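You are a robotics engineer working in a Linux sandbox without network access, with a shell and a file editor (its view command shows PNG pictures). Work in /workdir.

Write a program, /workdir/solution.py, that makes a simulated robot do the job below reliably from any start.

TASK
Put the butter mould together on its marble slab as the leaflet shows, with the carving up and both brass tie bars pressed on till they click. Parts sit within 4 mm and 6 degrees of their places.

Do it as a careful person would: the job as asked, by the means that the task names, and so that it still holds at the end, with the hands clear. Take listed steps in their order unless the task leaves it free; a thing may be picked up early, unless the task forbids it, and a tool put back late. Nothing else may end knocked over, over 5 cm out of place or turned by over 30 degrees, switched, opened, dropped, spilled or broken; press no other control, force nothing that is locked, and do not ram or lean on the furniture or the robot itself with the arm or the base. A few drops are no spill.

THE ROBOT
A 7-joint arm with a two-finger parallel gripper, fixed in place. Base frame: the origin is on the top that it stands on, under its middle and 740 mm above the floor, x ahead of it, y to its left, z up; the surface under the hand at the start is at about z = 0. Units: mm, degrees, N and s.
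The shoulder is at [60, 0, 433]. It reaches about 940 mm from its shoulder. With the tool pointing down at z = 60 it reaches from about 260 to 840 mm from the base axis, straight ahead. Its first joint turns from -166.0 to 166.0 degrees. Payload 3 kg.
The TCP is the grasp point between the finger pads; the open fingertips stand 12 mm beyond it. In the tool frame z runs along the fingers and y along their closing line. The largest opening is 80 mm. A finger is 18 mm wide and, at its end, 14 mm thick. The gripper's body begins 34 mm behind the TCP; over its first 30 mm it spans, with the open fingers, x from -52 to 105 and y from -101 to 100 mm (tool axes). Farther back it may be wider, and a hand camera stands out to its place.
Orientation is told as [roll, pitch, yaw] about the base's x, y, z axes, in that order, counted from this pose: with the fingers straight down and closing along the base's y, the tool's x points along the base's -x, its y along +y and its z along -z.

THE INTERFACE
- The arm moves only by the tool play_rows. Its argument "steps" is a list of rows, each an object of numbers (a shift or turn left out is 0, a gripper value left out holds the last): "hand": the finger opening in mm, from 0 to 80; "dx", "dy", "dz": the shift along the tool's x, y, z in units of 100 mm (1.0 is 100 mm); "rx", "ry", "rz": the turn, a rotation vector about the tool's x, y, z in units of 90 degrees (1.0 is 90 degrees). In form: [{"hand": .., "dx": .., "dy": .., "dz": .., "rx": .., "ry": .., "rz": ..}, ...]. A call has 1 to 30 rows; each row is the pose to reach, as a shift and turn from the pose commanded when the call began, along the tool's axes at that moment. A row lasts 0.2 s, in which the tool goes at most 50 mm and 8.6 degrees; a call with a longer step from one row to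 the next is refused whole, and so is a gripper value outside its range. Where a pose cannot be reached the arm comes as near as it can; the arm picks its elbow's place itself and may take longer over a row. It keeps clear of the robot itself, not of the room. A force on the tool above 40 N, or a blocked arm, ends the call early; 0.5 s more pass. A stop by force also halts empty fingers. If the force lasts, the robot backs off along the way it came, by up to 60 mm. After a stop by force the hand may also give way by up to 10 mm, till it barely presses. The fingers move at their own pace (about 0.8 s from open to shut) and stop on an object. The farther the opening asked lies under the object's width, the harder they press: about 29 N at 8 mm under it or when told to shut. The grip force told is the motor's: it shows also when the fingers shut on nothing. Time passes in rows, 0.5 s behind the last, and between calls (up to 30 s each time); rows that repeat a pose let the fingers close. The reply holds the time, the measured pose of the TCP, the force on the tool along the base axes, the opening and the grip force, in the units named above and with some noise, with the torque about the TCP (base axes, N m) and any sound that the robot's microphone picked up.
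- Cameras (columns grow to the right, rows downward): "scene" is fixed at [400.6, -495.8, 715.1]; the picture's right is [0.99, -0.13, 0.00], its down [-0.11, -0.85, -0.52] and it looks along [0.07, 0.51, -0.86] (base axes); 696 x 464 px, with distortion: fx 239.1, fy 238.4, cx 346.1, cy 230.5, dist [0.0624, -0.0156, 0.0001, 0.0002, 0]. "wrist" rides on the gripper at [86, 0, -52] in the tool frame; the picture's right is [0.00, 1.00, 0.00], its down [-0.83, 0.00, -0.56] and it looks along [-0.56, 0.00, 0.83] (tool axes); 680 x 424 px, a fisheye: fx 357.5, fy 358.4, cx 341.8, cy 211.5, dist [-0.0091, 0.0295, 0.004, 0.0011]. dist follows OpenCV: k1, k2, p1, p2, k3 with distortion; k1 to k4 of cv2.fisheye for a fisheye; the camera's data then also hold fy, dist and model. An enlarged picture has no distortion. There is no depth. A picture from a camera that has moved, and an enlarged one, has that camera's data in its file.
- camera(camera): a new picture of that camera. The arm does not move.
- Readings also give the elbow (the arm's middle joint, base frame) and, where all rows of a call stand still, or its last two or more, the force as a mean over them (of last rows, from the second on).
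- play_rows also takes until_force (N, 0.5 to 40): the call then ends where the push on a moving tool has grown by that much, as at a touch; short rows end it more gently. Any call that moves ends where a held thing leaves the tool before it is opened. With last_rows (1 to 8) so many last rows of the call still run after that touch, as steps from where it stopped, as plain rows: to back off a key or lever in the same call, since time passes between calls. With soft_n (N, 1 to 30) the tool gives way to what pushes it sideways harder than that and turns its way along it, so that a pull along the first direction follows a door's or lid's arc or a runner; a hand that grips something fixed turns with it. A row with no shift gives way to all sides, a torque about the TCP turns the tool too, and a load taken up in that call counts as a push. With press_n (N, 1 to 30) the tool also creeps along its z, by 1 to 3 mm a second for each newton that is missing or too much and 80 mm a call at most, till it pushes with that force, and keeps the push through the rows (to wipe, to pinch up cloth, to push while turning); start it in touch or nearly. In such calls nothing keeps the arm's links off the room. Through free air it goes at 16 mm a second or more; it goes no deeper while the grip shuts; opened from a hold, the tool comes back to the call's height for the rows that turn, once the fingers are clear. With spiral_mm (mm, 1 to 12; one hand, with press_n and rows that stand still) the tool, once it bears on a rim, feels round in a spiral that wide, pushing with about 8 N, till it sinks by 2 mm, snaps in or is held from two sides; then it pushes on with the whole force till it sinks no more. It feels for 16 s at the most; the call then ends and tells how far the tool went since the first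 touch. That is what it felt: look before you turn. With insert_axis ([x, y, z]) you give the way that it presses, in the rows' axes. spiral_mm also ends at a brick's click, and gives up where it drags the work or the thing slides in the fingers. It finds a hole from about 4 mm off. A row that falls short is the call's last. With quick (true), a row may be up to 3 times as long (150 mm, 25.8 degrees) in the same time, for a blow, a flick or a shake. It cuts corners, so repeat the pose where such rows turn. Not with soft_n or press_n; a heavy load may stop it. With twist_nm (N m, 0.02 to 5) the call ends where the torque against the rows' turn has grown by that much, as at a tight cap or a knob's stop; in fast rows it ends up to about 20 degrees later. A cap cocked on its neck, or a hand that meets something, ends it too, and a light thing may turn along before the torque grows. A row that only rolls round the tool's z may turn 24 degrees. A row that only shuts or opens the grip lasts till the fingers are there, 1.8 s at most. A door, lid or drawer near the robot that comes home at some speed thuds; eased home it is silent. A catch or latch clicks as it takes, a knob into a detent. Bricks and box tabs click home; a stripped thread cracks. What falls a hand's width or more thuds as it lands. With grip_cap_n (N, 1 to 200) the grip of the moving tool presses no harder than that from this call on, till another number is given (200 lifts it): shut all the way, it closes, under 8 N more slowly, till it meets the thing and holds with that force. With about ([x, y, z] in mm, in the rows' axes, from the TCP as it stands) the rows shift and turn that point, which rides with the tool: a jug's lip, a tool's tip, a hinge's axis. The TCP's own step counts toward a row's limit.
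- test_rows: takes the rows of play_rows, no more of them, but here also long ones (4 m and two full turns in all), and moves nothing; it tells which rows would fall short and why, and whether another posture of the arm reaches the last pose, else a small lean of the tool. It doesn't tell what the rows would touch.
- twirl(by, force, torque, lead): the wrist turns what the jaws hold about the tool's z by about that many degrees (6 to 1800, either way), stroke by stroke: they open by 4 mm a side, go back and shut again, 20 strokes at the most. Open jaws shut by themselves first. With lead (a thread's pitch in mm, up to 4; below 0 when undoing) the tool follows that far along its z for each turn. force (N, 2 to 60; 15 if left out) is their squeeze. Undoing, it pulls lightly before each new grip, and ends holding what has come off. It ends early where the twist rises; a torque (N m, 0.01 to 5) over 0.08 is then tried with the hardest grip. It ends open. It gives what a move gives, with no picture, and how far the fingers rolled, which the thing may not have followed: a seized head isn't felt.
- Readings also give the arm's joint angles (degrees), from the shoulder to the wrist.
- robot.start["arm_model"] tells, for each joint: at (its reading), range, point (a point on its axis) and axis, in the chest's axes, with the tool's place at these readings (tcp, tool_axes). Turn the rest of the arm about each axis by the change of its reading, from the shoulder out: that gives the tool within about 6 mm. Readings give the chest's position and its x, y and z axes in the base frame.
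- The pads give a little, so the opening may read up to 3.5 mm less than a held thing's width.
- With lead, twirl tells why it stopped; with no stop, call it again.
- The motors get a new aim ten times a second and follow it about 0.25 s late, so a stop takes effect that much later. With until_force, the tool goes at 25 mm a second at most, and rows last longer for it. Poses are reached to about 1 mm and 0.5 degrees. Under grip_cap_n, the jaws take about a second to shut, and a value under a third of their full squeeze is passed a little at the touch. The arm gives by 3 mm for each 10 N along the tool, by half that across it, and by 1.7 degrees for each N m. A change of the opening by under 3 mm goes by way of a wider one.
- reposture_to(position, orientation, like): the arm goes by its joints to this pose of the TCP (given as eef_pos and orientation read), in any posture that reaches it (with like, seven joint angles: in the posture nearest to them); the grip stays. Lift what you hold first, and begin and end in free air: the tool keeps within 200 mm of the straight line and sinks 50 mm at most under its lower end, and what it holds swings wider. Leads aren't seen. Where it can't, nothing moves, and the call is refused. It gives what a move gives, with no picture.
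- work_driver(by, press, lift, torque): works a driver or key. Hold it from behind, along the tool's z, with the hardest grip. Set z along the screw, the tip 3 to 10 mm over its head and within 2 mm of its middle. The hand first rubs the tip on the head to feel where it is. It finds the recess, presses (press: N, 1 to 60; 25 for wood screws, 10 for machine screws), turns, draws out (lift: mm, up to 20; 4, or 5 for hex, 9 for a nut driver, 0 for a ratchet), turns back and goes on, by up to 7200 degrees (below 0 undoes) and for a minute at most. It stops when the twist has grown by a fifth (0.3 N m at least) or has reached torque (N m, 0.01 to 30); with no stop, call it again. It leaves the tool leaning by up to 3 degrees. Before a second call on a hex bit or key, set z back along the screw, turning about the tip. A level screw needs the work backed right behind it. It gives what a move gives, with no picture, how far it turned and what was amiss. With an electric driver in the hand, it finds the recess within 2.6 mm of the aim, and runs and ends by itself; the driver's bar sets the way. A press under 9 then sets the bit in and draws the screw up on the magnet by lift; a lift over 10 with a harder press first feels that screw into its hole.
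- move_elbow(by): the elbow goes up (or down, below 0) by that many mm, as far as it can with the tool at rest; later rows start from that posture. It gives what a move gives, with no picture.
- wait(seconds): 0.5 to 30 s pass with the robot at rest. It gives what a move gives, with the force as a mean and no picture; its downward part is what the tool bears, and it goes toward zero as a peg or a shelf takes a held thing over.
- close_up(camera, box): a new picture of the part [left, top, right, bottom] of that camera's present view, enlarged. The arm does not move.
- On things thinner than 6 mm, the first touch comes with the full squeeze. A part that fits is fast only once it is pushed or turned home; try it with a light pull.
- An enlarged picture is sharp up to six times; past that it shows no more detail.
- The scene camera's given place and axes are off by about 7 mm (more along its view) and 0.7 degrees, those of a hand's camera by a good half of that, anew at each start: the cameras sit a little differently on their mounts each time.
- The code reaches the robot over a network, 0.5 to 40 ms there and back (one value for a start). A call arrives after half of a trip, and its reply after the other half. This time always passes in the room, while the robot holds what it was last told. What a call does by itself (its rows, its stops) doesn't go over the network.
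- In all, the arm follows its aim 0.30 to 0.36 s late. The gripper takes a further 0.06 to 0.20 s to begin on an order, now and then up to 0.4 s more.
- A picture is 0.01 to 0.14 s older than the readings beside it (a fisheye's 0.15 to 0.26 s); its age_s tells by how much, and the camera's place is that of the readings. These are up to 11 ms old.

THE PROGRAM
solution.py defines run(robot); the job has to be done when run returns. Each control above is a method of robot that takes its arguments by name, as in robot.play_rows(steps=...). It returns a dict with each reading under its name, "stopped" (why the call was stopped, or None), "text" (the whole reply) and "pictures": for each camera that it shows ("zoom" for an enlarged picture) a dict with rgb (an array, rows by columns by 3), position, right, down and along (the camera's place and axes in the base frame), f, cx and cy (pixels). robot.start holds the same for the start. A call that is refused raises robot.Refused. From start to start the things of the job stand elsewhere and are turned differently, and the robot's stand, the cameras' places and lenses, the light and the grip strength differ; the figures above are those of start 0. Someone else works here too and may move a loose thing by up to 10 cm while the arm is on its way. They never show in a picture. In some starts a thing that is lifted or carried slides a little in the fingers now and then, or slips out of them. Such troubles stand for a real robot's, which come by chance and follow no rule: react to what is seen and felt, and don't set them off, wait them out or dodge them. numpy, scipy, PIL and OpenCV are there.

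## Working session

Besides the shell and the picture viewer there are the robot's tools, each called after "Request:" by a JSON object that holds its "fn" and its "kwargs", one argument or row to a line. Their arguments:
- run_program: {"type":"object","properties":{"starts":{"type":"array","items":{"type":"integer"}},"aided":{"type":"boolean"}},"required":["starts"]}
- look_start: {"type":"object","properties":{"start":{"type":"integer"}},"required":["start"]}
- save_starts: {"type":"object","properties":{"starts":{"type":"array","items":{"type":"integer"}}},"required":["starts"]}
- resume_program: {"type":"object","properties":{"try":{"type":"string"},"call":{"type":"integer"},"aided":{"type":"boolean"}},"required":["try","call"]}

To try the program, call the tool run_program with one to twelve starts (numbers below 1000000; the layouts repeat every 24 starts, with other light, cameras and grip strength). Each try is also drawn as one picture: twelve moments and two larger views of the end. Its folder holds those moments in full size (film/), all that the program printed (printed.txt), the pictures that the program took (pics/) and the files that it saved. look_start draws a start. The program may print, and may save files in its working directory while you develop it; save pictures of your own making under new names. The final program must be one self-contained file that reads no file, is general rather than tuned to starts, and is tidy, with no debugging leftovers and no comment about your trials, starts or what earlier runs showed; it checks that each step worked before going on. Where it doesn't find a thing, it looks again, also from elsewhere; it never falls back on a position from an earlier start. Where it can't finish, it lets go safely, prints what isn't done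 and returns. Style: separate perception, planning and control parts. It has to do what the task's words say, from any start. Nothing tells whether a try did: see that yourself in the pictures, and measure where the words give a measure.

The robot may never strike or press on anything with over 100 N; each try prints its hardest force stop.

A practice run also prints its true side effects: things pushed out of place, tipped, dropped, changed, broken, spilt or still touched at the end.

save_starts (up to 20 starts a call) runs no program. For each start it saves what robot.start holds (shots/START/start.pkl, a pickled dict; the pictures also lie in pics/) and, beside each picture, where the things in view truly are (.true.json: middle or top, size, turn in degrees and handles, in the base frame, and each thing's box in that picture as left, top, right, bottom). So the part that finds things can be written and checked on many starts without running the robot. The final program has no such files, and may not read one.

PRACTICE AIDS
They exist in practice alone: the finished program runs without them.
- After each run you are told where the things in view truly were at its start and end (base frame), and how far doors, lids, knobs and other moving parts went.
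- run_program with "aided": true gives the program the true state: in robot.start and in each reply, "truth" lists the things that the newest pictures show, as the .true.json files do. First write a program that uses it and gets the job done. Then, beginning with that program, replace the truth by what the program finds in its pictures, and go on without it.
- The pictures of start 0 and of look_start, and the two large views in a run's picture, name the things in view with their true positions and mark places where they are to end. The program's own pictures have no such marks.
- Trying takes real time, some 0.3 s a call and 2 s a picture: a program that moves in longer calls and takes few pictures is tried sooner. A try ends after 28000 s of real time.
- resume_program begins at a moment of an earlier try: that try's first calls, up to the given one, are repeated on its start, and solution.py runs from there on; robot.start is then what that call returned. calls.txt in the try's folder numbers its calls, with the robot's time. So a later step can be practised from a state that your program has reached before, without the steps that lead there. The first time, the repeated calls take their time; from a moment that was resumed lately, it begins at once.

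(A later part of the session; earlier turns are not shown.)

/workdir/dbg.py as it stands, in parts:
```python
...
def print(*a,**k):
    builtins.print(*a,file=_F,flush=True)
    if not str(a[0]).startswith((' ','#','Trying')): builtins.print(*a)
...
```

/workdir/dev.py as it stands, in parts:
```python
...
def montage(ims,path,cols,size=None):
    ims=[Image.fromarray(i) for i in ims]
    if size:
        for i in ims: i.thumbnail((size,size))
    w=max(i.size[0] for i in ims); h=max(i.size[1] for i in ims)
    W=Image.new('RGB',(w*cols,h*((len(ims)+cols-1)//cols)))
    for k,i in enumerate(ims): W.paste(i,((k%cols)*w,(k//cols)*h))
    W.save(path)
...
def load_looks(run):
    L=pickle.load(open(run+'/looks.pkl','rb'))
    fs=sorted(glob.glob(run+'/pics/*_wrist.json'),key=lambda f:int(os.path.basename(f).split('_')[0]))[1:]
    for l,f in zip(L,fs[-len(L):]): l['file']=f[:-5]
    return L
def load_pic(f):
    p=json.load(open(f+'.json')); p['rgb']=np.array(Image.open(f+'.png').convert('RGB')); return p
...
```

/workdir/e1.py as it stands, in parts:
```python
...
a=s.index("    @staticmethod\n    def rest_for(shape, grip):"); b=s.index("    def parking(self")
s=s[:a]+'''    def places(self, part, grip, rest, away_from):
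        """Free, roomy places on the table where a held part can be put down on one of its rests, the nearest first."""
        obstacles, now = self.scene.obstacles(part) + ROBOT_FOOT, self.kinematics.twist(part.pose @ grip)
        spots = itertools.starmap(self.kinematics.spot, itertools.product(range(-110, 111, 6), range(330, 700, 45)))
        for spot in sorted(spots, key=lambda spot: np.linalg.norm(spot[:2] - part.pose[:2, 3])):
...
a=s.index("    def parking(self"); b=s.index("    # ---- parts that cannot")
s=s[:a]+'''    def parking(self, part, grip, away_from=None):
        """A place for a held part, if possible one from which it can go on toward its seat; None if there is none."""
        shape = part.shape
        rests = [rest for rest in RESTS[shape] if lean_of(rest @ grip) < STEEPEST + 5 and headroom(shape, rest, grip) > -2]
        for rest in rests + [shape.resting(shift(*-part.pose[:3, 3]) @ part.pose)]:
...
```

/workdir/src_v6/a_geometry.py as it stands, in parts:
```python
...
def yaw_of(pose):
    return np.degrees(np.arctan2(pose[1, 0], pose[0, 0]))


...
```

```bash
cd /workdir; cat src/d_scene.py
```

```text
# ======================================================================================
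# Perception: finding things and keeping track of them
# ======================================================================================


class Chart:
    """Several pictures merged into level maps of the table, one for each material and height."""

    CELL = 3.0
    COARSE = 4

    def __init__(self, views, centre=(370, 0), reach=(630, 950)):
        self.views = views
        self.corner = np.array(centre[:2], float) - reach
        self.cells = [self.COARSE * int(2 * r / self.CELL / self.COARSE) for r in reach]
        lines = [low + self.CELL * (np.arange(0, n, self.COARSE) + (self.COARSE - 1) / 2)
                 for low, n in zip(self.corner, self.cells)]
        self.coarse = np.stack(np.meshgrid(*lines, [0.0]), axis=-1)[:, :, 0]
        self.lookups, self.spaces = {}, {}

    def samples(self, material, height):
        """For each view, the likeness of each cell, and whether the cell is in sight."""
        if height not in self.lookups:
            points = self.coarse + height * UP
            self.lookups[height] = [(view.project(points).astype(np.float32), np.float32(view.sees(points, margin=3)))
                                    for view in self.views]
        found = [cv2.remap(likeness(material, view.rgb, view.lens), cv2.resize(pixels, self.cells), None,
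                           cv2.INTER_LINEAR) for view, (pixels, _) in zip(self.views, self.lookups[height])]
        return np.array(found), np.array([cv2.resize(seen, self.cells) > 0.99 for _, seen in self.lookups[height]])

    def open_space(self, height):
        """Where some view sees through to the table."""
        if height not in self.spaces:
            found, seen = self.samples("table", height)
            self.spaces[height] = (found * seen).max(axis=0)
        return self.spaces[height]

    def layer(self, material, height):
        found, seen = self.samples(material, height)
        return (found * seen).sum(axis=0) / np.maximum(seen.sum(axis=0), 1) * (1 - self.open_space(height))

    def patch(self, yaw, radius, xs, ys):
        """A soft mask of a rectangle that is turned by `yaw`."""
        line = np.arange(-radius, radius + 1) * self.CELL
        x, y = np.meshgrid(line, line)
        cos, sin = np.cos(np.radians(yaw)), np.sin(np.radians(yaw))
        mask = 1.0
        for value, (low, high) in ((cos * x + sin * y, xs), (cos * y - sin * x, ys)):
            mask = mask * ramp(np.minimum(value - low, high - value), -self.CELL / 2, self.CELL / 2)
        return mask.astype(np.float32)

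    def peaks(self, layer, regions, yaws, allowed=1.0):
        """The poses, best first, at which the weighted means of a layer over some rectangles add up highest."""
        radius = int(max(np.hypot(np.abs(xs).max(), np.abs(ys).max()) for _, xs, ys in regions) / self.CELL) + 1
        best, best_yaw = np.full(layer.shape, -1.0, np.float32), np.zeros(layer.shape)
        size = [fft.next_fast_len(n + 2 * radius, real=True) for n in layer.shape]
        spectrum = fft.rfft2(layer.astype(np.float32), size)
        for yaw in yaws:
            patches = [(weight, self.patch(yaw, radius, xs, ys)) for weight, xs, ys in regions]
            kernel = sum(weight * patch / patch.sum() for weight, patch in patches)
            score = fft.irfft2(spectrum * fft.rfft2(kernel[::-1, ::-1], size), size)
            score = score[radius:radius + layer.shape[0], radius:radius + layer.shape[1]]
            best_yaw[score > best] = yaw
            best = np.maximum(best, score)
        best = best * allowed
        rows, columns = np.nonzero((best == ndimage.maximum_filter(best, 9)) & (best > 0.15))
        order = np.argsort(-best[rows, columns])[:12]
        return [(float(best[row, column]),
                 flat_pose(*(self.corner + self.CELL * np.array([column, row])), 0, best_yaw[row, column]))
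                for row, column in zip(rows[order], columns[order])]

    def footprints(self, layer, length, width):
        """Where a layer shows a free-standing rectangle of this size on the table."""
        x, y = length / 2, width / 2
        regions = [(1.0, (-x, x), (-y, y))]
        regions += [(-0.3, (-x, x), ys) for ys in ((y + 3, y + 12), (-y - 12, -y - 3))]
        regions += [(-0.2, xs, (-y, y)) for xs in ((x + 3, x + 12), (-x - 12, -x - 3))]
        table_near = ndimage.uniform_filter(self.open_space(0), int((length + 120) / self.CELL))
        return self.peaks(layer, regions, np.arange(0, 180, min(6.0, 600 / length)), ramp(table_near, 0.1, 0.25))

    def candidates(self, shape):
        """Likely poses of a thing that stands on the table or in the board stand, best first."""
        length, width, height = shape.size
        if shape is SIDE:
            layer = self.layer("light wood", height + 2) * (1 - self.open_space(20))
        elif shape is END:
            layer = np.minimum(self.layer("dark wood", height + 2), self.layer("dark wood", 28))
        else:
            material = "light wood" if shape.material == "wood" else shape.material
            layer = self.layer(material, min(height, 14) if shape is not SLAB else 20) * (1 - self.open_space(4))
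        return self.footprints(layer, length, width)

    def table(self):
        """A map of how far inside the table's edges each cell lies."""
        gaps = ndimage.distance_transform_edt(self.open_space(0) < 0.5) * self.CELL
        return ndimage.distance_transform_edt(ndimage.binary_fill_holes(gaps < 30)) * self.CELL - 30

    def blobs(self, material):
        """Places where something of this material lies on the table, the plainest first."""
        patches, _ = ndimage.label(self.open_space(0) > 0.5)
        top = np.uint8(patches == np.bincount(patches[patches > 0], minlength=2).argmax())
        top = ndimage.minimum_filter(cv2.fillConvexPoly(top, cv2.convexHull(cv2.findNonZero(top)), 1), 9)
        layer = self.layer(material, 10) * (1 - self.open_space(4)) * top
        return [pose[:3, 3] for _, pose in self.peaks(layer, [(1.0, (-15, 15), (-15, 15))], [0])]

    def cells_at(self, points):
        """The rows and the columns of some points."""
        places = np.clip(np.rint((points[:, :2] - self.corner) / self.CELL), 0, np.array(self.cells) - 1).astype(int)
        return places[:, 1], places[:, 0]

    def leaflet(self):
        """The leaflet's pose, from its foot line."""
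        layer = (1 - self.open_space(0)) * ramp(ndimage.maximum_filter(self.layer("paper", 0), 5), 0.1, 0.5)
        regions = [(1.0, (-205, 205), (2, 45)), (-0.6, (-205, 205), (-25, -2)),
                   (-0.2, (215, 250), (2, 30)), (-0.2, (-250, -215), (2, 30))]
        table_near = ramp(ndimage.uniform_filter(self.open_space(0), 60), 0.05, 0.15)
        for score, pose in self.peaks(layer, regions, np.arange(0, 360, 3.0), table_near):
            if score > 0.5 and inverse(pose)[1, 3] < 0:
                return pose
        return None


@dataclass(eq=False)
class Thing:
    shape: Shape
    pose: np.ndarray
    seat: np.ndarray = None     # its pose in the slab's frame, once it is built in
    misses: int = 0             # how often it did not go into its seat

    def blocks(self):
        return moved(self.shape.blocks, self.pose)

    def middle(self):
        return (self.pose @ self.shape.middle())[:3, 3]

    def attitude(self):
        return attitude(self.shape, self.pose)


def nearest_views(views, point, count):
    seeing = [view for view in views if view.sees(point[None], margin=10)[0]]
    return sorted(seeing, key=lambda view: np.linalg.norm(view.eye() - point))[:count]


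def mean_colours(view, pose, spots, spread):
    """The mean colour round each of some spots on a level face, and whether all of them are in sight."""
    around = np.array([(x, y, 0) for x in (-spread, 0, spread) for y in (-spread, 0, spread)])
    points = transform(pose, np.array(spots, float)[:, None] + around)
    return view.colours(view.project(points)).mean(axis=1), view.sees(points).all()


def groove_evidence(pose, views):
    """Above zero if a side board's grooves are in the +y face of this pose, below zero if in the other."""
    evidence = 0.0
    for view, end in itertools.product(views, (-1, 1)):
        spots = [(end * x, side * 6.5, BOARD_HEIGHT) for side in (1, -1) for x in (GROOVE_X, GROOVE_X - 11)]
        colours, seen = mean_colours(view, pose, spots, 1.0)
        if seen:
            logs = np.log(colours + 4)
            closeness = 200 / np.linalg.norm(view.eye() - transform(pose, spots[0]))
            evidence += closeness ** 2 * (np.linalg.norm(logs[0] - logs[1]) - np.linalg.norm(logs[2] - logs[3]))
    return evidence


def knob_evidence(pose, views):
    """Near 1 if something wooden stands where the press has its knob, near 0 if some view sees past it."""
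    spots = [(x, y, KNOB_HEIGHT + 6) for x, y in rectangle(8, 8)]
    samples = [mean_colours(view, pose, spots, 2.0) + (view.lens,) for view in views]
    return min((likeness("wood", colours, lens).mean() for colours, seen, lens in samples if seen), default=0.5)


def facing(views, pose, normal):
    """The views that look at a face of a part from its front."""
    return [view for view in views if unit(transform(inverse(pose), view.eye())) @ normal > 0.3]


def carving_evidence(pose, views):
    """Above zero if the top of a plate at this pose shows the dark flower and ears of corn, below zero if not."""
    spots = [(x, y, PLATE_HEIGHT) for x, y in [(-33, 0), (0, 0), (33, 0)] + rectangle(66, 28)]
    samples = [mean_colours(view, pose, spots, 2.5) for view in facing(views, pose, UP)]
    shades = [np.log(colours.mean(axis=1) + 4) for colours, seen in samples if seen]
    return np.median([shade[3:].min() - shade[:3].max() for shade in shades]) - 0.06 if shades else 0.0


def hole_evidence(pose, views):
    """Above zero if the underside of a bar at this pose shows its two holes, dark or glinting; below zero if not."""
    strips = [[(middle + x, y, 0) for x in range(-6, 7)] for middle in (-POST_Y, POST_Y, -24, 24) for y in (-2, 0, 2)]
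    points, contrasts = transform(pose, strips), []
    for view in facing(views, pose, -UP):
        if view.sees(points).all():
            shades = np.log(view.colours(view.project(points)).mean(axis=2) + 15)
            unevenness = shades.std(axis=1).reshape(2, -1).mean(axis=1)
            contrasts.append(unevenness[0] - unevenness[1])
    return np.mean(contrasts) - 0.055 if contrasts else 0.0


MARKS = {PLATE: carving_evidence, BAR: hole_evidence}


def squared(shape, pose):
    """The pose after the least turn about a part's middle that makes one of its faces level, and that turn's angle."""
    middle = pose @ shape.middle()
    up = middle[:3, np.abs(middle[2, :3]).argmax()]
    lean = unit(np.cross(up * np.sign(up[2]), UP)) * np.degrees(np.arccos(min(abs(up[2]), 1)))
    return shift(*middle[:3, 3]) @ turn(*lean) @ shift(*-middle[:3, 3]) @ pose, np.linalg.norm(lean)


def settled(shape, pose):
    """A pose that is all but level, made quite level, and set on the surface that it all but touches."""
    level, lean = squared(shape, pose)
    drop = min(np.array([0, STAND_FLOOR, STAND.size[2], SLAB_TOP]) - lowest(moved(shape.blocks, level)), key=abs)
    return shape.righted(pose if lean > 4 else shift(z=drop * (abs(drop) < 3)) @ level)


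class Scene:
    """What is known of the things on the table."""

    KIT = {PLATE: 1, SIDE: 2, END: 2, BAR: 2, PRESS: 1}     # in the order of the leaflet
    SUPPORT = 0.45

    def __init__(self):
        self.slab = self.leaflet = self.stand = self.chart = self.table = None
        self.explored = False
        self.slab_lost = False  # whether the slab was missed at its place, and has not been looked for since
        self.parts = []
        self.leads = []         # the shapes of parts to look for, each with the place where it was last known

    def things(self):
        return [thing for thing in [self.slab, self.leaflet, self.stand] + self.parts if thing is not None]

    def obstacles(self, *without):
        return [block for thing in self.things() if thing not in without for block in thing.blocks()]

    def loose(self, shape=None):
        return [part for part in self.parts if part.seat is None and shape in (None, part.shape)]

    def missing(self, shape):
        return self.KIT[shape] - sum(part.shape is shape for part in self.parts)

    def next_shape(self):
        """What the leaflet asks for next; None when all is built in."""
        return next((shape for shape, count in self.KIT.items() if len(self.built(shape)) < count), None)

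    def on_slab(self, part):
        return separation(part.blocks(), [OVER_SLAB.moved(self.slab.pose)]) < 0

    def remove(self, part):
        self.parts = [other for other in self.parts if other is not part]

    def forget(self, part):
        """Drops what is known of a part, and notes where to look for it."""
        if part in self.parts:
            self.remove(part)
            self.leads.append((part.shape, part.middle() * (1, 1, 0) + 20 * UP))

    def built(self, shape=None):
        return [part for part in self.parts if part.seat is not None and shape in (None, part.shape)]

    def is_free(self, seat, shape):
        return not any(np.allclose(part.seat[:3, 3], seat[:3, 3]) for part in self.built(shape))

    def table_margin(self, points):
        """How far inside the table's edges the outermost of the points lies."""
        return self.table[self.chart.cells_at(points)].min()

    def set_slab(self, pose):
        self.slab = self.slab or Thing(SLAB, pose)
        self.slab.pose, self.slab_lost = pose, False
        for part in self.built():
            part.pose = pose @ part.seat

    def build_in(self, part, seat):
        part.seat, part.pose = seat, self.slab.pose @ seat

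    def find_room(self, views):
        """Finds the table's top and the leaflet in views of the whole table."""
        self.chart = Chart(views)
        self.table = self.chart.table()
        pose = self.chart.leaflet()
        if pose is not None:
            self.leaflet = Thing(LEAFLET, pose)

    def find_slab(self, views):
        """Tells whether the slab was found."""
        for _, pose in Chart(self.screened(views)).candidates(SLAB)[:3] if views else ():
            fit = fit_lying(SLAB, pose, nearest_views(views, pose[:3, 3] + SLAB_TOP * UP, 1), 15)
            if fit.support > 0.35:
                if self.slab and np.dot(fit.pose[:3, 0], self.slab.pose[:3, 0]) < 0:
                    fit.pose = fit.pose @ turn(z=180)
                self.set_slab(fit.pose)
                return True
        return False

    def screened(self, views):
        """The views with the leaflet, whose drawings look like parts, blanked out."""
        return [view.behind(self.leaflet.blocks()) for view in views] if self.leaflet else views

    def in_stand(self, pose):
        return self.stand is not None and self.stand.blocks()[0].distance(pose[:3, 3] * (1, 1, 0) + UP) < 0

    def find_parts(self, views, *area):
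        """Adds the missing parts that the views show."""
        views = self.screened(views)
        chart = Chart(views, *area)
        for shape in (SIDE, END, BAR):
            if self.missing(shape):
                self.parts += self.confirm(shape, chart.candidates(shape), views, self.missing(shape))
        lacking = [shape for shape in (PLATE, PRESS) if self.missing(shape)]
        if lacking:
            found = self.confirm(PLATE, chart.candidates(PLATE), views, len(lacking))
            found.sort(key=lambda thing: self.press_evidence(thing.pose, views))
            if len(found) < len(lacking):
                lacking = [PRESS if self.press_evidence(thing.pose, views) > 0.85 else PLATE for thing in found]
            for shape, thing in zip(lacking, found):
                thing.shape = shape
                self.locate(thing, nearest_views(views, thing.middle(), 3), 5)
                self.parts.append(thing)

    @staticmethod
    def press_evidence(pose, views):
        return knob_evidence(pose, views) - 3 * carving_evidence(pose, nearest_views(views, pose[:3, 3], 3))

    def find_stand(self, views, *area):
        views = self.screened(views)
        chart, blocks, best = Chart(views, *area), self.obstacles(self.stand), 0.6
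        for score, pose in chart.footprints(chart.layer("any wood", 14), *STAND.size[:2])[:2]:
            near = nearest_views(views, pose[:3, 3] + 20 * UP, 2)
            for fit in (fit_lying(STAND, pose @ turn(z=flip), near, 15, blocks) for flip in (0, 180)):
                if score + fit.support > best:
                    best, self.stand = score + fit.support, Thing(STAND, fit.pose)

    def follow_stand(self, views):
        """Updates the stand's pose if the views show it."""
        if self.stand is None:
            return
        fit = self.fit(self.stand, views, 12)
        if fit.support > self.SUPPORT and fit.doubt < 1:
            self.stand.pose = fit.pose
        elif fit.support < 0.7 * self.SUPPORT and fit.count > 200:
            self.find_stand(views, self.stand.middle(), (300, 300))

    def confirm(self, shape, candidates, views, count):
        """The best candidates whose edges show in the pictures and that keep clear of known things."""
        ranked = []
        for score, pose in candidates[:count + 3]:
            thing = Thing(shape, pose @ shift(z=STAND_FLOOR * self.in_stand(pose)))
            if score > 0.4 * candidates[0][0] and separation(thing.blocks(), self.obstacles(self.stand)) > -6:
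                fit = self.fit(thing, nearest_views(views, thing.middle(), 3), 8)
                if fit.support > 0.8 * self.SUPPORT:
                    ranked.append((score + fit.support, Thing(shape, fit.pose)))
        chosen = []
        for _, thing in sorted(ranked, key=lambda entry: -entry[0]):
            if all(separation(thing.blocks(), other.blocks()) > 2 for other in chosen):
                chosen.append(thing)
        return chosen[:count]

    def fit(self, thing, views, reach):
        """Matches a thing, near where it is thought to be, against the views."""
        blocks = self.obstacles(thing)
        fit = fit_lying(thing.shape, thing.pose, views, reach, blocks)
        if thing.shape is SIDE and thing.attitude() == UPRIGHT and groove_evidence(fit.pose, views) < 0:
            fit = fit_lying(SIDE, fit.pose @ turn(z=180), views, 3, blocks)
        return fit

    def slots(self, shape, place, views):
        """The poses that the views suggest for a board in each free slot of the stand near a place."""
        for x in SLOTS.get(shape, ()) if self.stand else ():
            pose = self.stand.pose @ flat_pose(x, 0, STAND_FLOOR, 90)
            free = separation(moved(shape.blocks, pose), self.obstacles(self.stand)) > 0
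            if free and np.linalg.norm(pose[:3, 3] - place) < Hunt.REACH:
                yield search_pose(shape, pose, views, (12, 3, 0, 10, 0, 3), self.obstacles())

    def find_fallen(self, shape, place, views, seats):
        """Adds a missing part that lies in whatever way near a place, or in a seat; tells which, or None."""
        blocks, views = self.obstacles(), self.screened(views)
        hunt, best, part = Hunt(shape, place, views, self.things()), 0.7, None
        guesses = [*hunt.best(4), *self.slots(shape, place, views)]
        for pose, heading in itertools.product(guesses, LOOKALIKES[shape][:2]):
            fit = refine_pose(shape, shape.turned(pose, heading), views, (3, 3, 3, 5, 5, 5), blocks, shape.middle())
            merit = fit.support + hunt.scores((fit.pose @ shape.middle())[None])[0]
            if merit > best and fit.support > 0.8 * self.SUPPORT and fit.doubt < 4:
                best, part = merit, Thing(shape, settled(shape, fit.pose))
        if part is None:
            fits = [self.seating(Thing(shape, self.slab.pose @ seat, seat), views) for seat in seats]
            fit = max((fit for fit in fits if fit.count > 100), key=lambda fit: fit.support, default=None)
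            if fit is None or fit.support < self.SUPPORT:
                return None
            part = Thing(shape, fit.pose)
        self.parts.append(part)
        return part

    def orient(self, part, views):
        """Settles which face of a bar has the holes, or of the plate the carving."""
        views = [view.behind(self.obstacles(part)) for view in views]
        poses = [part.shape.turned(part.pose, heading) for heading in LOOKALIKES[part.shape]]
        part.pose = max(poses, key=lambda pose: MARKS[part.shape](pose, views) + 0.005 * pose[2, 2])

    def review(self, blocks, views, *without):
        """Follows the things near some blocks, and notes those that are gone."""
        for part in self.loose():
            if part not in without and separation(blocks, part.blocks()) < 70:
                fit = self.fit(part, views, 12)
                if fit.support > 0.8 * self.SUPPORT:
                    part.pose = fit.pose
                elif fit.count > 40:
                    self.forget(part)
        if separation(blocks, self.slab.blocks()) < 40:
            self.locate_mould(views)

    def check_parts(self, view, *without):
        """Forgets the loose parts in whose places a view shows the bare table."""
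        for part in self.loose():
            core = part.shape.middle() @ np.diag(np.r_[np.maximum(np.array(part.shape.size) / 2 - 8, 0), 1])
            points = transform(part.pose @ core, list(itertools.product((-1, -0.5, 0, 0.5, 1), repeat=3)))
            seen = view.sees(points, margin=5) & (np.linalg.norm(points - view.eye(), axis=1) < 330)
            bare = likeness("table", view.colours(view.project(points[None])), view.lens)[0]
            if part not in without and (bare * seen).mean() > 0.25:
                self.forget(part)

    def strays(self, shape, views):
        """Places where views of the whole table show a part's material, but nothing is known."""
        places = []
        for place in Chart([view.behind(self.obstacles()) for view in views]).blobs(shape.material):
            known = min(block.distance(place + 5 * UP) for block in self.obstacles() + ROBOT_FOOT)
            if known > 15 and all(np.linalg.norm(place - other) > 120 for other in places):
                places.append(place + 20 * UP)
        return places[:2]

    def locate(self, thing, views, reach):
        """Updates a thing's pose; tells whether it was there."""
        fit = self.fit(thing, views, reach)
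        there = fit.support > (self.SUPPORT if fit.doubt < 2.5 else 0.7)
        if there:
            thing.pose = fit.pose
        return there

    def mould(self, *without):
        """The slab and the parts that are built in, as one shape."""
        return replace(SLAB, members=[(part.shape, part.seat) for part in self.built() if part not in without])

    def locate_mould(self, views, *without):
        """Updates the slab's pose, or notes that it is gone; tells whether the views fixed its pose."""
        mould, pose = self.mould(*without), self.slab.pose
        blocks = [block for part in self.loose() + list(without) for block in part.blocks()]
        pose = shift(z=-pose[2, 3]) @ pose
        fits = [refine_pose(mould, search_pose(mould, pose, views, ranges, blocks), views, (5, 5, 1.5, 0, 0, 2), blocks)
                for ranges in ((3, 3, 2, 0, 0, 1), (10, 10, 0, 0, 0, 4))]
        fit = max(fits, key=lambda fit: fit.support)
        if fit.support > self.SUPPORT and fit.doubt < 1.5:
            self.set_slab(fit.pose)
            return True
        self.slab_lost |= fit.support <= self.SUPPORT and fit.count >= 25
        return False

    def locate_held(self, part, tool, views):
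        """Updates the pose of a part that is between the fingers; tells whether it was seen there."""
        shape, held, knob = part.shape, inverse(tool) @ part.pose, part.shape is PRESS
        pivot = shape.middle() @ turn(*-rotation_vector(held))
        freedom = (2, 2, 2, 3, 3, 4) if knob else (2, 0.3, 1.5, 0.5, 1.5, 1.5)
        best = refine_pose(shape, part.pose, views, freedom, (), pivot)
        bar = max(best.merit + 0.06, self.SUPPORT)
        slips = [(0, 0, swing) for swing in range(-90, 91, 10)]
        slips += [(x, z, 0) for x in (0, 21, -21) for z in (0, 14, 27) if x or z]
        for x, z, swing in sorted(slips, key=np.linalg.norm):
            start, size = tool @ shift(x, 0, z) @ turn(y=swing) @ held, np.linalg.norm((x, z, swing))
            sinks = (start @ shape.middle())[2, 3] < part.middle()[2] + 1
            if best.merit < 0.85 if size <= 20 else sinks and best.support < 0.55:
                start = search_pose(shape, start, views, (11, 6 * knob, 8, 0, 6, 6 * knob), (), pivot)
                fit = refine_pose(shape, start, views, freedom, (), pivot)
                if fit.merit > bar + size / 300 and fit.support > 0.5 and fit.count > 30:
                    best, bar = fit, fit.merit
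        if best.support > self.SUPPORT:
            part.pose = best.pose
        return best.support > self.SUPPORT

    def seating(self, part, views):
        """How a part that was let go at its seat lies: the fit of its pose."""
        blocks, home = self.obstacles(part), self.slab.pose @ part.seat
        freedom = (1.5, 1.5, 3, 1, 3, 1.5)
        near = refine_pose(part.shape, home, views, freedom, blocks)
        raised = search_pose(part.shape, shift(z=6) @ home, views, (2, 2, 7, 0, 5, 0), blocks)
        raised = refine_pose(part.shape, raised, views, freedom, blocks)
        return raised if raised.support > near.support + 0.08 else near

    def is_home(self, part, views):
        """Whether a part that was built in looks as it should."""
        self.locate_mould(views, part)
        fit = self.seating(part, views)
        offset = inverse(part.pose) @ fit.pose
        placed = fit.support > 0.8 * self.SUPPORT and offset[2, 3] < 2.2 and is_near(np.eye(4), offset, 4, 2.5)
        return placed or fit.count < 25
```

```bash
cd /workdir; sed -n 315,480p src/e_planning.py; cat dev.py
```

```text
    def unfolding(self, joints):
        """Poses and postures that lead, by the joints, to a plain and high posture; none if the way is not clear."""
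        start = self.kinematics.forward(joints)[0]
        bearing, rolls = self.kinematics.bearing(start[:3, 3]), (joints[6], -self.kinematics.middle_twist)
        folds = ((0, 125), (-20, 125), (10, 95), (-25, 100))
        for swerve, (shoulder, elbow), roll in itertools.product((0, 25, -25), folds, rolls):
            end = (bearing + swerve, shoulder, 0, elbow, 0, 180 - shoulder - elbow, roll)
            end = np.clip(end, self.kinematics.low, self.kinematics.high)
            postures = np.linspace(joints, end, int(np.abs(end - joints).max() / 12) + 4)[1:]
            poses = [self.kinematics.forward(posture)[0] for posture in postures]
            if all(self.is_airy(pose, start, start) for pose in poses) and all(map(self.links_clear, postures)):
                return list(zip(poses, postures))
        return []

    def route(self, start, end):
        """The poses, one row apart, of the lowest clear way round the shoulder between two roomy poses; else None."""
        ends = [self.kinematics.polar(start), self.kinematics.polar(end)]
        for height, radius in itertools.product((0, 150, 200, 260, 340, 420, 500), (None, 440, 340, 540)):
            corners = np.repeat(ends, 2, axis=0)
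            for corner in corners[1:3]:
                corner[1:3] = radius or corner[1], max(corner[2], height)
            poses = [pose for leg in zip(corners, corners[1:]) for pose in self.kinematics.arc(*leg)]
            if (all(self.is_airy(pose, start, end) for pose in poses[:-1])
                    and all(self.posture(pose) is not None for pose in poses[:-1])):
                return poses
        return None

    def is_airy(self, pose, start, end):
        """Whether a pose of a route has room to spare; less will do near the route's ends."""
        travelled = min(np.linalg.norm((pose - other)[:3, 3]) for other in (start, end))
        floor = min(CRUISE - 5, self.lowest(start) + 0.5 * travelled - 5)
        return self.lowest(pose) > floor and self.fits(pose, min(15.0, 0.15 * travelled - 2))

    def viewpoint(self, target, distance, yaw, pitch):
        """A roomy pose that looks at the target about as asked, and past the load; None if there is none."""
        options = itertools.product((0, 25, -25, 50, -50, 90, -90, 180), (0, 15, -15, -30, 30), (0, 35, -35, 70, -70),
                                    (1.0, 1.3, 1.7), (38, -38) if self.load else (0,))
        for swerve, nod, spin, farther, aside in sorted(options, key=lambda way: np.abs(way) @ (0.5, 1, 0.2, 60, 0)):
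            pose = camera_pose(target, distance * farther, yaw + swerve, pitch + nod, spin, aside)
            bearing, radius = self.kinematics.polar(pose)[:2]
            if (radius > 230 and abs(bearing - self.kinematics.bearing(target)) < 60 and abs(bearing) < 135
                    and lean_of(pose) < 46 and self.lowest(pose) > CRUISE + 15 and self.fits(pose, 25)
                    and not any(block.hides((pose @ CAMERA)[:3, 3], target[None], 0)[0] for block in ROBOT_FOOT)
                    and self.roomy_posture(pose) is not None):
                return pose
        return None


class Planner:
    """Chooses grasps, seats and places for the parts."""

    def __init__(self, kinematics, scene):
        self.kinematics = kinematics
        self.scene = scene
        self.shunned = []       # poses of the tool that it was kept from reaching

    def clearance(self, opening, *without, load=()):
        return Clearance(self.kinematics, self.scene.obstacles(*without), opening, load)

    def is_shunned(self, pose):
        return any(is_near(pose, other, 20, 12) for other in self.shunned)

    # ---- grasps

    def upright_grasps(self, part):
        """All ways of holding an upright part from above, the plainest first."""
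        handling, grasps = HANDLING[part.shape], []
        far = np.linalg.norm((part.pose[:3, 3] - self.kinematics.shoulder)[:2]) > 700
        for height, offset, yaw, pitch, roll in itertools.product(
                handling.heights, handling.offsets, handling.yaws, PITCHES, handling.rolls if far else (0,)):
            rise = 9 * abs(np.sin(np.radians(pitch))) * (height < 2 * FINGERTIP)
            centre = turn(z=yaw) @ shift(-offset, 0, height + rise)
            grip = centre @ turn(y=pitch) @ TOOL_DOWN
            awkwardness = (abs(offset - handling.offsets[0]) / 3 + abs(pitch) + 3 * abs(roll)
                           + height - handling.heights[0] + self.kinematics.wrist_turn(part.pose @ grip) / 60)
            grasps.append(Grasp(part, centre @ turn(x=roll) @ turn(y=pitch) @ TOOL_DOWN, grip, awkwardness))
        return sorted(grasps, key=lambda grasp: grasp.awkwardness) if part.attitude() == UPRIGHT else []

    def turning_grasps(self, part, goal):
        """All ways of holding a part so that it can be put down in the attitude `goal`, or a better one."""
        shape, grasps = part.shape, []
        floor = max(lowest(part.blocks()), 0) + 2
        rests = [rest for rest in RESTS[shape] + [present_rest(part)] if attitude(shape, rest) <= goal]
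        for pinch in (pinch for pinch in pinches(shape) if abs((part.pose @ pinch)[2, 1]) < 0.6):
            upward = unit((part.pose @ pinch)[2, :3] * (1, 0, 1))
            lever = np.linalg.norm((inverse(shape.middle()) @ pinch)[:3, 3])
            for angle, flip in itertools.product(range(0, 360, 5), (0, 180)):
                heading = turn(y=angle) @ turn(z=flip)
                tool = part.pose @ pinch @ heading
                if lean_of(tool) > STEEPEST:
                    continue
                tips = moved(finger_blocks(width_at(shape, pinch) + 12)[::3], tool)
                grip = pinch @ shift(*max(floor - lowest(tips), 0) * upward) @ heading
                rest = first(rest for rest in rests
                             if lean_of(rest @ grip) <= STEEPEST and headroom(shape, rest, grip) > 0.5)
                if rest is not None and self.holds_well(shape, grip):
                    leans = lean_of(tool) + self.kinematics.side_lean(tool) / 2
                    cramped = 3 * max(8 - headroom(shape, rest, grip), 0) + 1.5 * max(lean_of(rest @ grip) - 45, 0)
                    grasps.append(Grasp(part, grip, grip, 200 * attitude(shape, rest) + leans + cramped + lever / 3))
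        return sorted(grasps, key=lambda grasp: grasp.awkwardness)

    @staticmethod
    def holds_well(shape, grip):
        """Whether enough of the finger pads lies on the part, and the hand's body keeps clear of it."""
        pad = transform(grip, [(x, 0, z) for x in (-7, 0, 7) for z in (11, 7, 3, -1)])
        covered = np.min([block.distance(pad) for block in shape.blocks], axis=0) < 0
        return covered.sum() >= 4 and separation(moved(HAND_BODY, grip), shape.blocks) > 3

    def can_pick(self, grasp, margin=3.0):
        pick = grasp.pick()
        path = [pick, pick @ shift(z=-HOVER / 2), grasp.hover(), shift(z=HOVER) @ pick]
        clearance = self.clearance(grasp.opening(), grasp.part)
        return (not self.is_shunned(pick) and clearance.can_pass(path, margin)
                and all(clearance.way_out(pose) for pose in path[2:]))

    def onward_grasps(self, part, limit=None):
        """The grasps for putting an upright part in, at most `limit` of them, or for righting a fallen one."""
        if part.attitude() == UPRIGHT:
            return self.upright_grasps(part)[:limit]
        return self.turning_grasps(part, part.attitude() - 1)

    def advances(self, grasp):
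        """Whether one of those grasps can be made, and an upright part be put in with it."""
        part = grasp.part
        return self.can_pick(grasp) and (part.attitude() != UPRIGHT or self.seat_for(part, grasp.grip) is not None)

    def grasp_to_advance(self, part):
        return first(filter(self.advances, self.onward_grasps(part)))

    def leads_on(self, part, pose, grasps):
        """Whether one of the grasps would advance the part if it lay at this pose."""
        with supposing(part, pose=pose):
            return any(map(self.advances, grasps))

    def any_grasp(self, part):
        for margin in (3.0, 1.0):
            grasps = self.upright_grasps(part) + self.turning_grasps(part, LYING)
            grasp = first(grasp for grasp in grasps if self.can_pick(grasp, margin))
            if grasp is not None:
                return grasp
        return None

    # ---- seats and places

    def can_set(self, part, grip, place, entry):
        """Whether a part held so can be lowered to a place, and the hand be drawn away again."""
        path = [shift(z=height) @ place @ grip for height in np.linspace(0, max(entry + GATE, 30), 3)]
        clearance = self.clearance(width_at(part.shape, grip) + RELEASE, part)
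        laden = self.clearance(width_at(part.shape, grip), part, load=moved(part.shape.blocks, inverse(grip)))
        return not self.is_shunned(path[0]) and clearance.can_pass(path, 0.5) and laden.way_out(path[-1]) is not None

    def can_put_down(self, part, grip, place):
        """The same for a place on the table, which the hand leaves backward."""
        with supposing(part, pose=place):
            return self.can_pick(Grasp(part, grip, grip, 0)) and self.can_set(part, grip, place, HOVER)

    def free_seats(self, shape):
        return [seat for seat in HANDLING[shape].seats if self.scene.is_free(seat, shape)]

    def seat_for(self, part, grip):
        """A free seat, the nearer first, that the part can be put into with this grip; None if there is none."""
        slab = self.scene.slab.pose
        seats = sorted(self.free_seats(part.shape), key=lambda seat: (
            round(np.linalg.norm((slab @ seat)[:2, 3])), self.kinematics.wrist_turn(slab @ seat @ grip)))
        return first(seat for seat in seats
                     if lean_of(grip) < 46 and self.can_set(part, grip, slab @ seat, HANDLING[part.shape].entry))
import glob,pickle,sys,time,os
for _f in sorted(glob.glob('/workdir/src/*.py')): exec(compile(open(_f).read(),_f,'exec'))
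from PIL import Image
np.set_printoptions(precision=2,suppress=True,linewidth=170)
SH={'marble slab':SLAB,'carved plate':PLATE,'grooved side board':SIDE,'dark end board':END,'brass tie bar':BAR,'butter press':PRESS}
def true_pose(t):
    return flat_pose(*t['centre'][:2],t['foot_top_z'][0],t['yaw']+(90 if t['name'] in('dark end board','brass tie bar') else 0))
def draw(view,shape,pose,img=None,blocks=(),tol=0.5):
    img=view.rgb.astype(np.uint8).copy() if img is None else img
    p=EdgeProbe(view,shape,pose,3,blocks)
    if p.count:
        f,w=p.match(np.zeros(p.count),tol)
        for q,ww in zip(p.pixels,w): cv2.circle(img,tuple((q*16).round().astype(int)),20,(int(255*(1-ww)),0 if ww<.5 else 255,255 if ww>=.5 else 0),-1,cv2.LINE_AA,4)
    return img
def montage(ims,path,cols,size=None):
    ims=[Image.fromarray(i) for i in ims]
    if size:
        for i in ims: i.thumbnail((size,size))
    w=max(i.size[0] for i in ims); h=max(i.size[1] for i in ims)
    W=Image.new('RGB',(w*cols,h*((len(ims)+cols-1)//cols)))
    for k,i in enumerate(ims): W.paste(i,((k%cols)*w,(k//cols)*h))
    W.save(path)
def ortho(view,pose,xr,yr,z,ppm=10,grid=5):
    xs=np.arange(xr[0],xr[1],1/ppm); ys=np.arange(yr[1],yr[0],-1/ppm)
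    X,Y=np.meshgrid(xs,ys); P=transform(pose,np.dstack([X,Y,np.full_like(X,z)]))
    im=view.colours(view.project(P)).clip(0,255).astype(np.uint8)
    if grid:
        for x in range(int(np.ceil(xr[0]/grid))*grid,int(xr[1]),grid):
            u=int(round((x-xr[0])*ppm)); im[::4,u]=(255,0,0); cv2.putText(im,str(x),(u+1,10),0,0.35,(255,255,0))
        for y in range(int(np.ceil(yr[0]/grid))*grid+grid,int(yr[1]),grid):
            u=int(round((yr[1]-y)*ppm)); im[min(u,len(im)-1),::4]=(255,0,0); cv2.putText(im,str(y),(1,u-1),0,0.35,(255,255,0))
    return im

def layout(n):
    """all true things of layout n"""
    import json
    th={}
    fs=glob.glob('/workdir/shots/%d/pics/*.true.json'%n)+glob.glob('/workdir/shots/%d/pics/*.true.json'%(n+24))
    for f in fs:
        for t in json.load(open(f))['things']: th[(t['name'],round(t['centre'][0]/8),round(t['centre'][1]/8))]=t
    return list(th.values())
def cmp_scene(sc,truth):
    out=[]
    for th in sc.things():
        nm={'side board':'grooved side board','end board':'dark end board','tie bar':'brass tie bar','leaflet':'butter mould leaflet'}.get(th.shape.name,th.shape.name)
        Ts=[true_pose(t)@shift(y=-97*('leaflet' in nm)) for t in truth if t['name']==nm]
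        if not Ts: out.append(th.shape.name+' ?'); continue
        T=min(Ts,key=lambda T:np.linalg.norm(T[:3,3]-th.pose[:3,3])); d=inverse(T)@th.pose
        a=wrap(yaw_of(d),360 if th.shape in(SIDE,LEAFLET) else 180); e=np.linalg.norm(d[:3,3])
        bad=e>(5 if th.shape not in(LEAFLET,STAND) else 12) or abs(a)>3
        out.append(('!!' if bad else '')+'%s %.0f/%.0f'%(th.shape.name.split()[-2 if 'board'==th.shape.name.split()[-1] else -1],e,a))
    miss=[s.name for s in Scene.KIT if sc.missing(s)]
    return ', '.join(out)+('  MISSING '+str(miss) if miss else '')

import json
NAMES={s.name:s for s in (SLAB,PLATE,SIDE,END,BAR,PRESS,STAND,LEAFLET)}
def load_looks(run):
    L=pickle.load(open(run+'/looks.pkl','rb'))
    fs=sorted(glob.glob(run+'/pics/*_wrist.json'),key=lambda f:int(os.path.basename(f).split('_')[0]))[1:]
    for l,f in zip(L,fs[-len(L):]): l['file']=f[:-5]
    return L
def load_pic(f):
    p=json.load(open(f+'.json')); p['rgb']=np.array(Image.open(f+'.png').convert('RGB')); return p
def view_of(l):
    lens=Lens(); lens.mount=l['mount']; lens.table=l['table']
    return View(load_pic(l['file']),lens,moved(finger_blocks(l['opening']),l['tool'])+ROBOT_FOOT)
def scene_of(l):
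    sc=Scene(); held=None
    for name,pose,seat,h in l['things']:
        sh=NAMES[name] if name in NAMES else [s for s in globals().values() if isinstance(s,Shape) and s.name==name][0]
        t=Thing(sh,pose.copy(),seat)
        if sh is SLAB: sc.slab=t
        elif sh is LEAFLET: sc.leaflet=t
        elif sh is STAND: sc.stand=t
        else: sc.parts.append(t)
        if h: held=t
    return sc,held
```

```bash
cd /workdir; export OMP_NUM_THREADS=1 OPENBLAS_NUM_THREADS=1; ls runs/038_start71 | head -20; cat > t21.py <<'E'
from dev import *
L=load_looks('runs/038_start71')
for l in L:
    if 440<=l['n']<=580:
        s=[t[1] for t in l['things'] if 'slab' in t[0]][0]
        print(l['n'],os.path.basename(l['file']),s[:3,3],round(yaw_of(s),1),l['tool'][:3,3],[t[0] for t in l['things'] if t[3]])
ims=[load_pic(l['file'])['rgb'] for l in L if 470<=l['n']<=536]
montage(ims,'v/a.png',4,450)
E
python t21.py
```

```text
calls.txt
falls.pkl
film
film.png
log.txt
looks.pkl
pics
printed.txt
solution.py
451 501_wrist [239.59 476.22   0.45] 83.1 [231.7 400.8 123.8] []
460 511_wrist [239.29 476.49   0.38] 83.1 [298.   22.1  99.9] []
476 527_wrist [279.12 485.67   0.38] 86.0 [276.  561.1 138.1] ['tie bar']
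480 531_wrist [279.12 485.67   0.38] 86.0 [115.1 571.8 171.8] ['tie bar']
483 534_wrist [279.12 485.67   0.38] 86.0 [253.6 250.3 234.6] ['tie bar']
486 538_wrist [279.12 485.67   0.38] 86.0 [ 62.3 577.7 234.8] ['tie bar']
489 541_wrist [279.12 485.67   0.38] 86.0 [447.8 648.  233.5] ['tie bar']
493 545_wrist [ 464.41 -268.33    0.  ] 0.5 [ 539.3 -256.   139.4] ['tie bar']
497 549_wrist [ 464.41 -268.33    0.  ] 0.5 [ 372.  -429.4  172.8] ['tie bar']
500 552_wrist [ 464.41 -268.33    0.  ] 0.5 [ 232.9 -306.6  231.4] ['tie bar']
503 555_wrist [ 464.41 -268.33    0.  ] 0.5 [ 330.6 -460.2  236.5] ['tie bar']
506 558_wrist [ 464.41 -268.33    0.  ] 0.5 [ 596.8 -459.9  231.7] ['tie bar']
514 567_wrist [ 464.41 -268.33    0.  ] 0.5 [606.4 -13.  103.4] ['tie bar']
528 581_wrist [ 464.41 -268.33    0.  ] 0.5 [ 474.  -239.5  310.2] []
533 587_wrist [ 464.41 -268.33    0.  ] 0.5 [ 439.  -253.   311.6] []
537 591_wrist [ 464.41 -268.33    0.  ] 0.5 [ 439.5 -285.5  311.3] []
541 595_wrist [ 464.41 -268.33    0.  ] 0.5 [ 246.4 -382.3  410.6] []
545 599_wrist [ 464.41 -268.33    0.  ] 0.5 [ 470.2 -102.5  408.8] []
548 602_wrist [ 464.41 -268.33    0.  ] 0.5 [403.1 248.4 411.1] []
552 606_wrist [ 464.41 -268.33    0.  ] 0.5 [ 89.3 418.5 411.5] []
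556 610_wrist [ 464.41 -268.33    0.  ] 0.5 [-32.7 537.  436.4] []
559 613_wrist [ 464.41 -268.33    0.  ] 0.5 [294.3 489.  436.4] []
563 617_wrist [ 464.41 -268.33    0.  ] 0.5 [536.  270.7 435.7] []
567 622_wrist [ 464.41 -268.33    0.  ] 0.5 [599.9 -61.8 435.1] []
571 626_wrist [ 464.41 -268.33    0.  ] 0.5 [ 468.9 -362.9  438. ] []
575 630_wrist [ 464.41 -268.33    0.  ] 0.5 [ 186.7 -531.4  436.1] []
```

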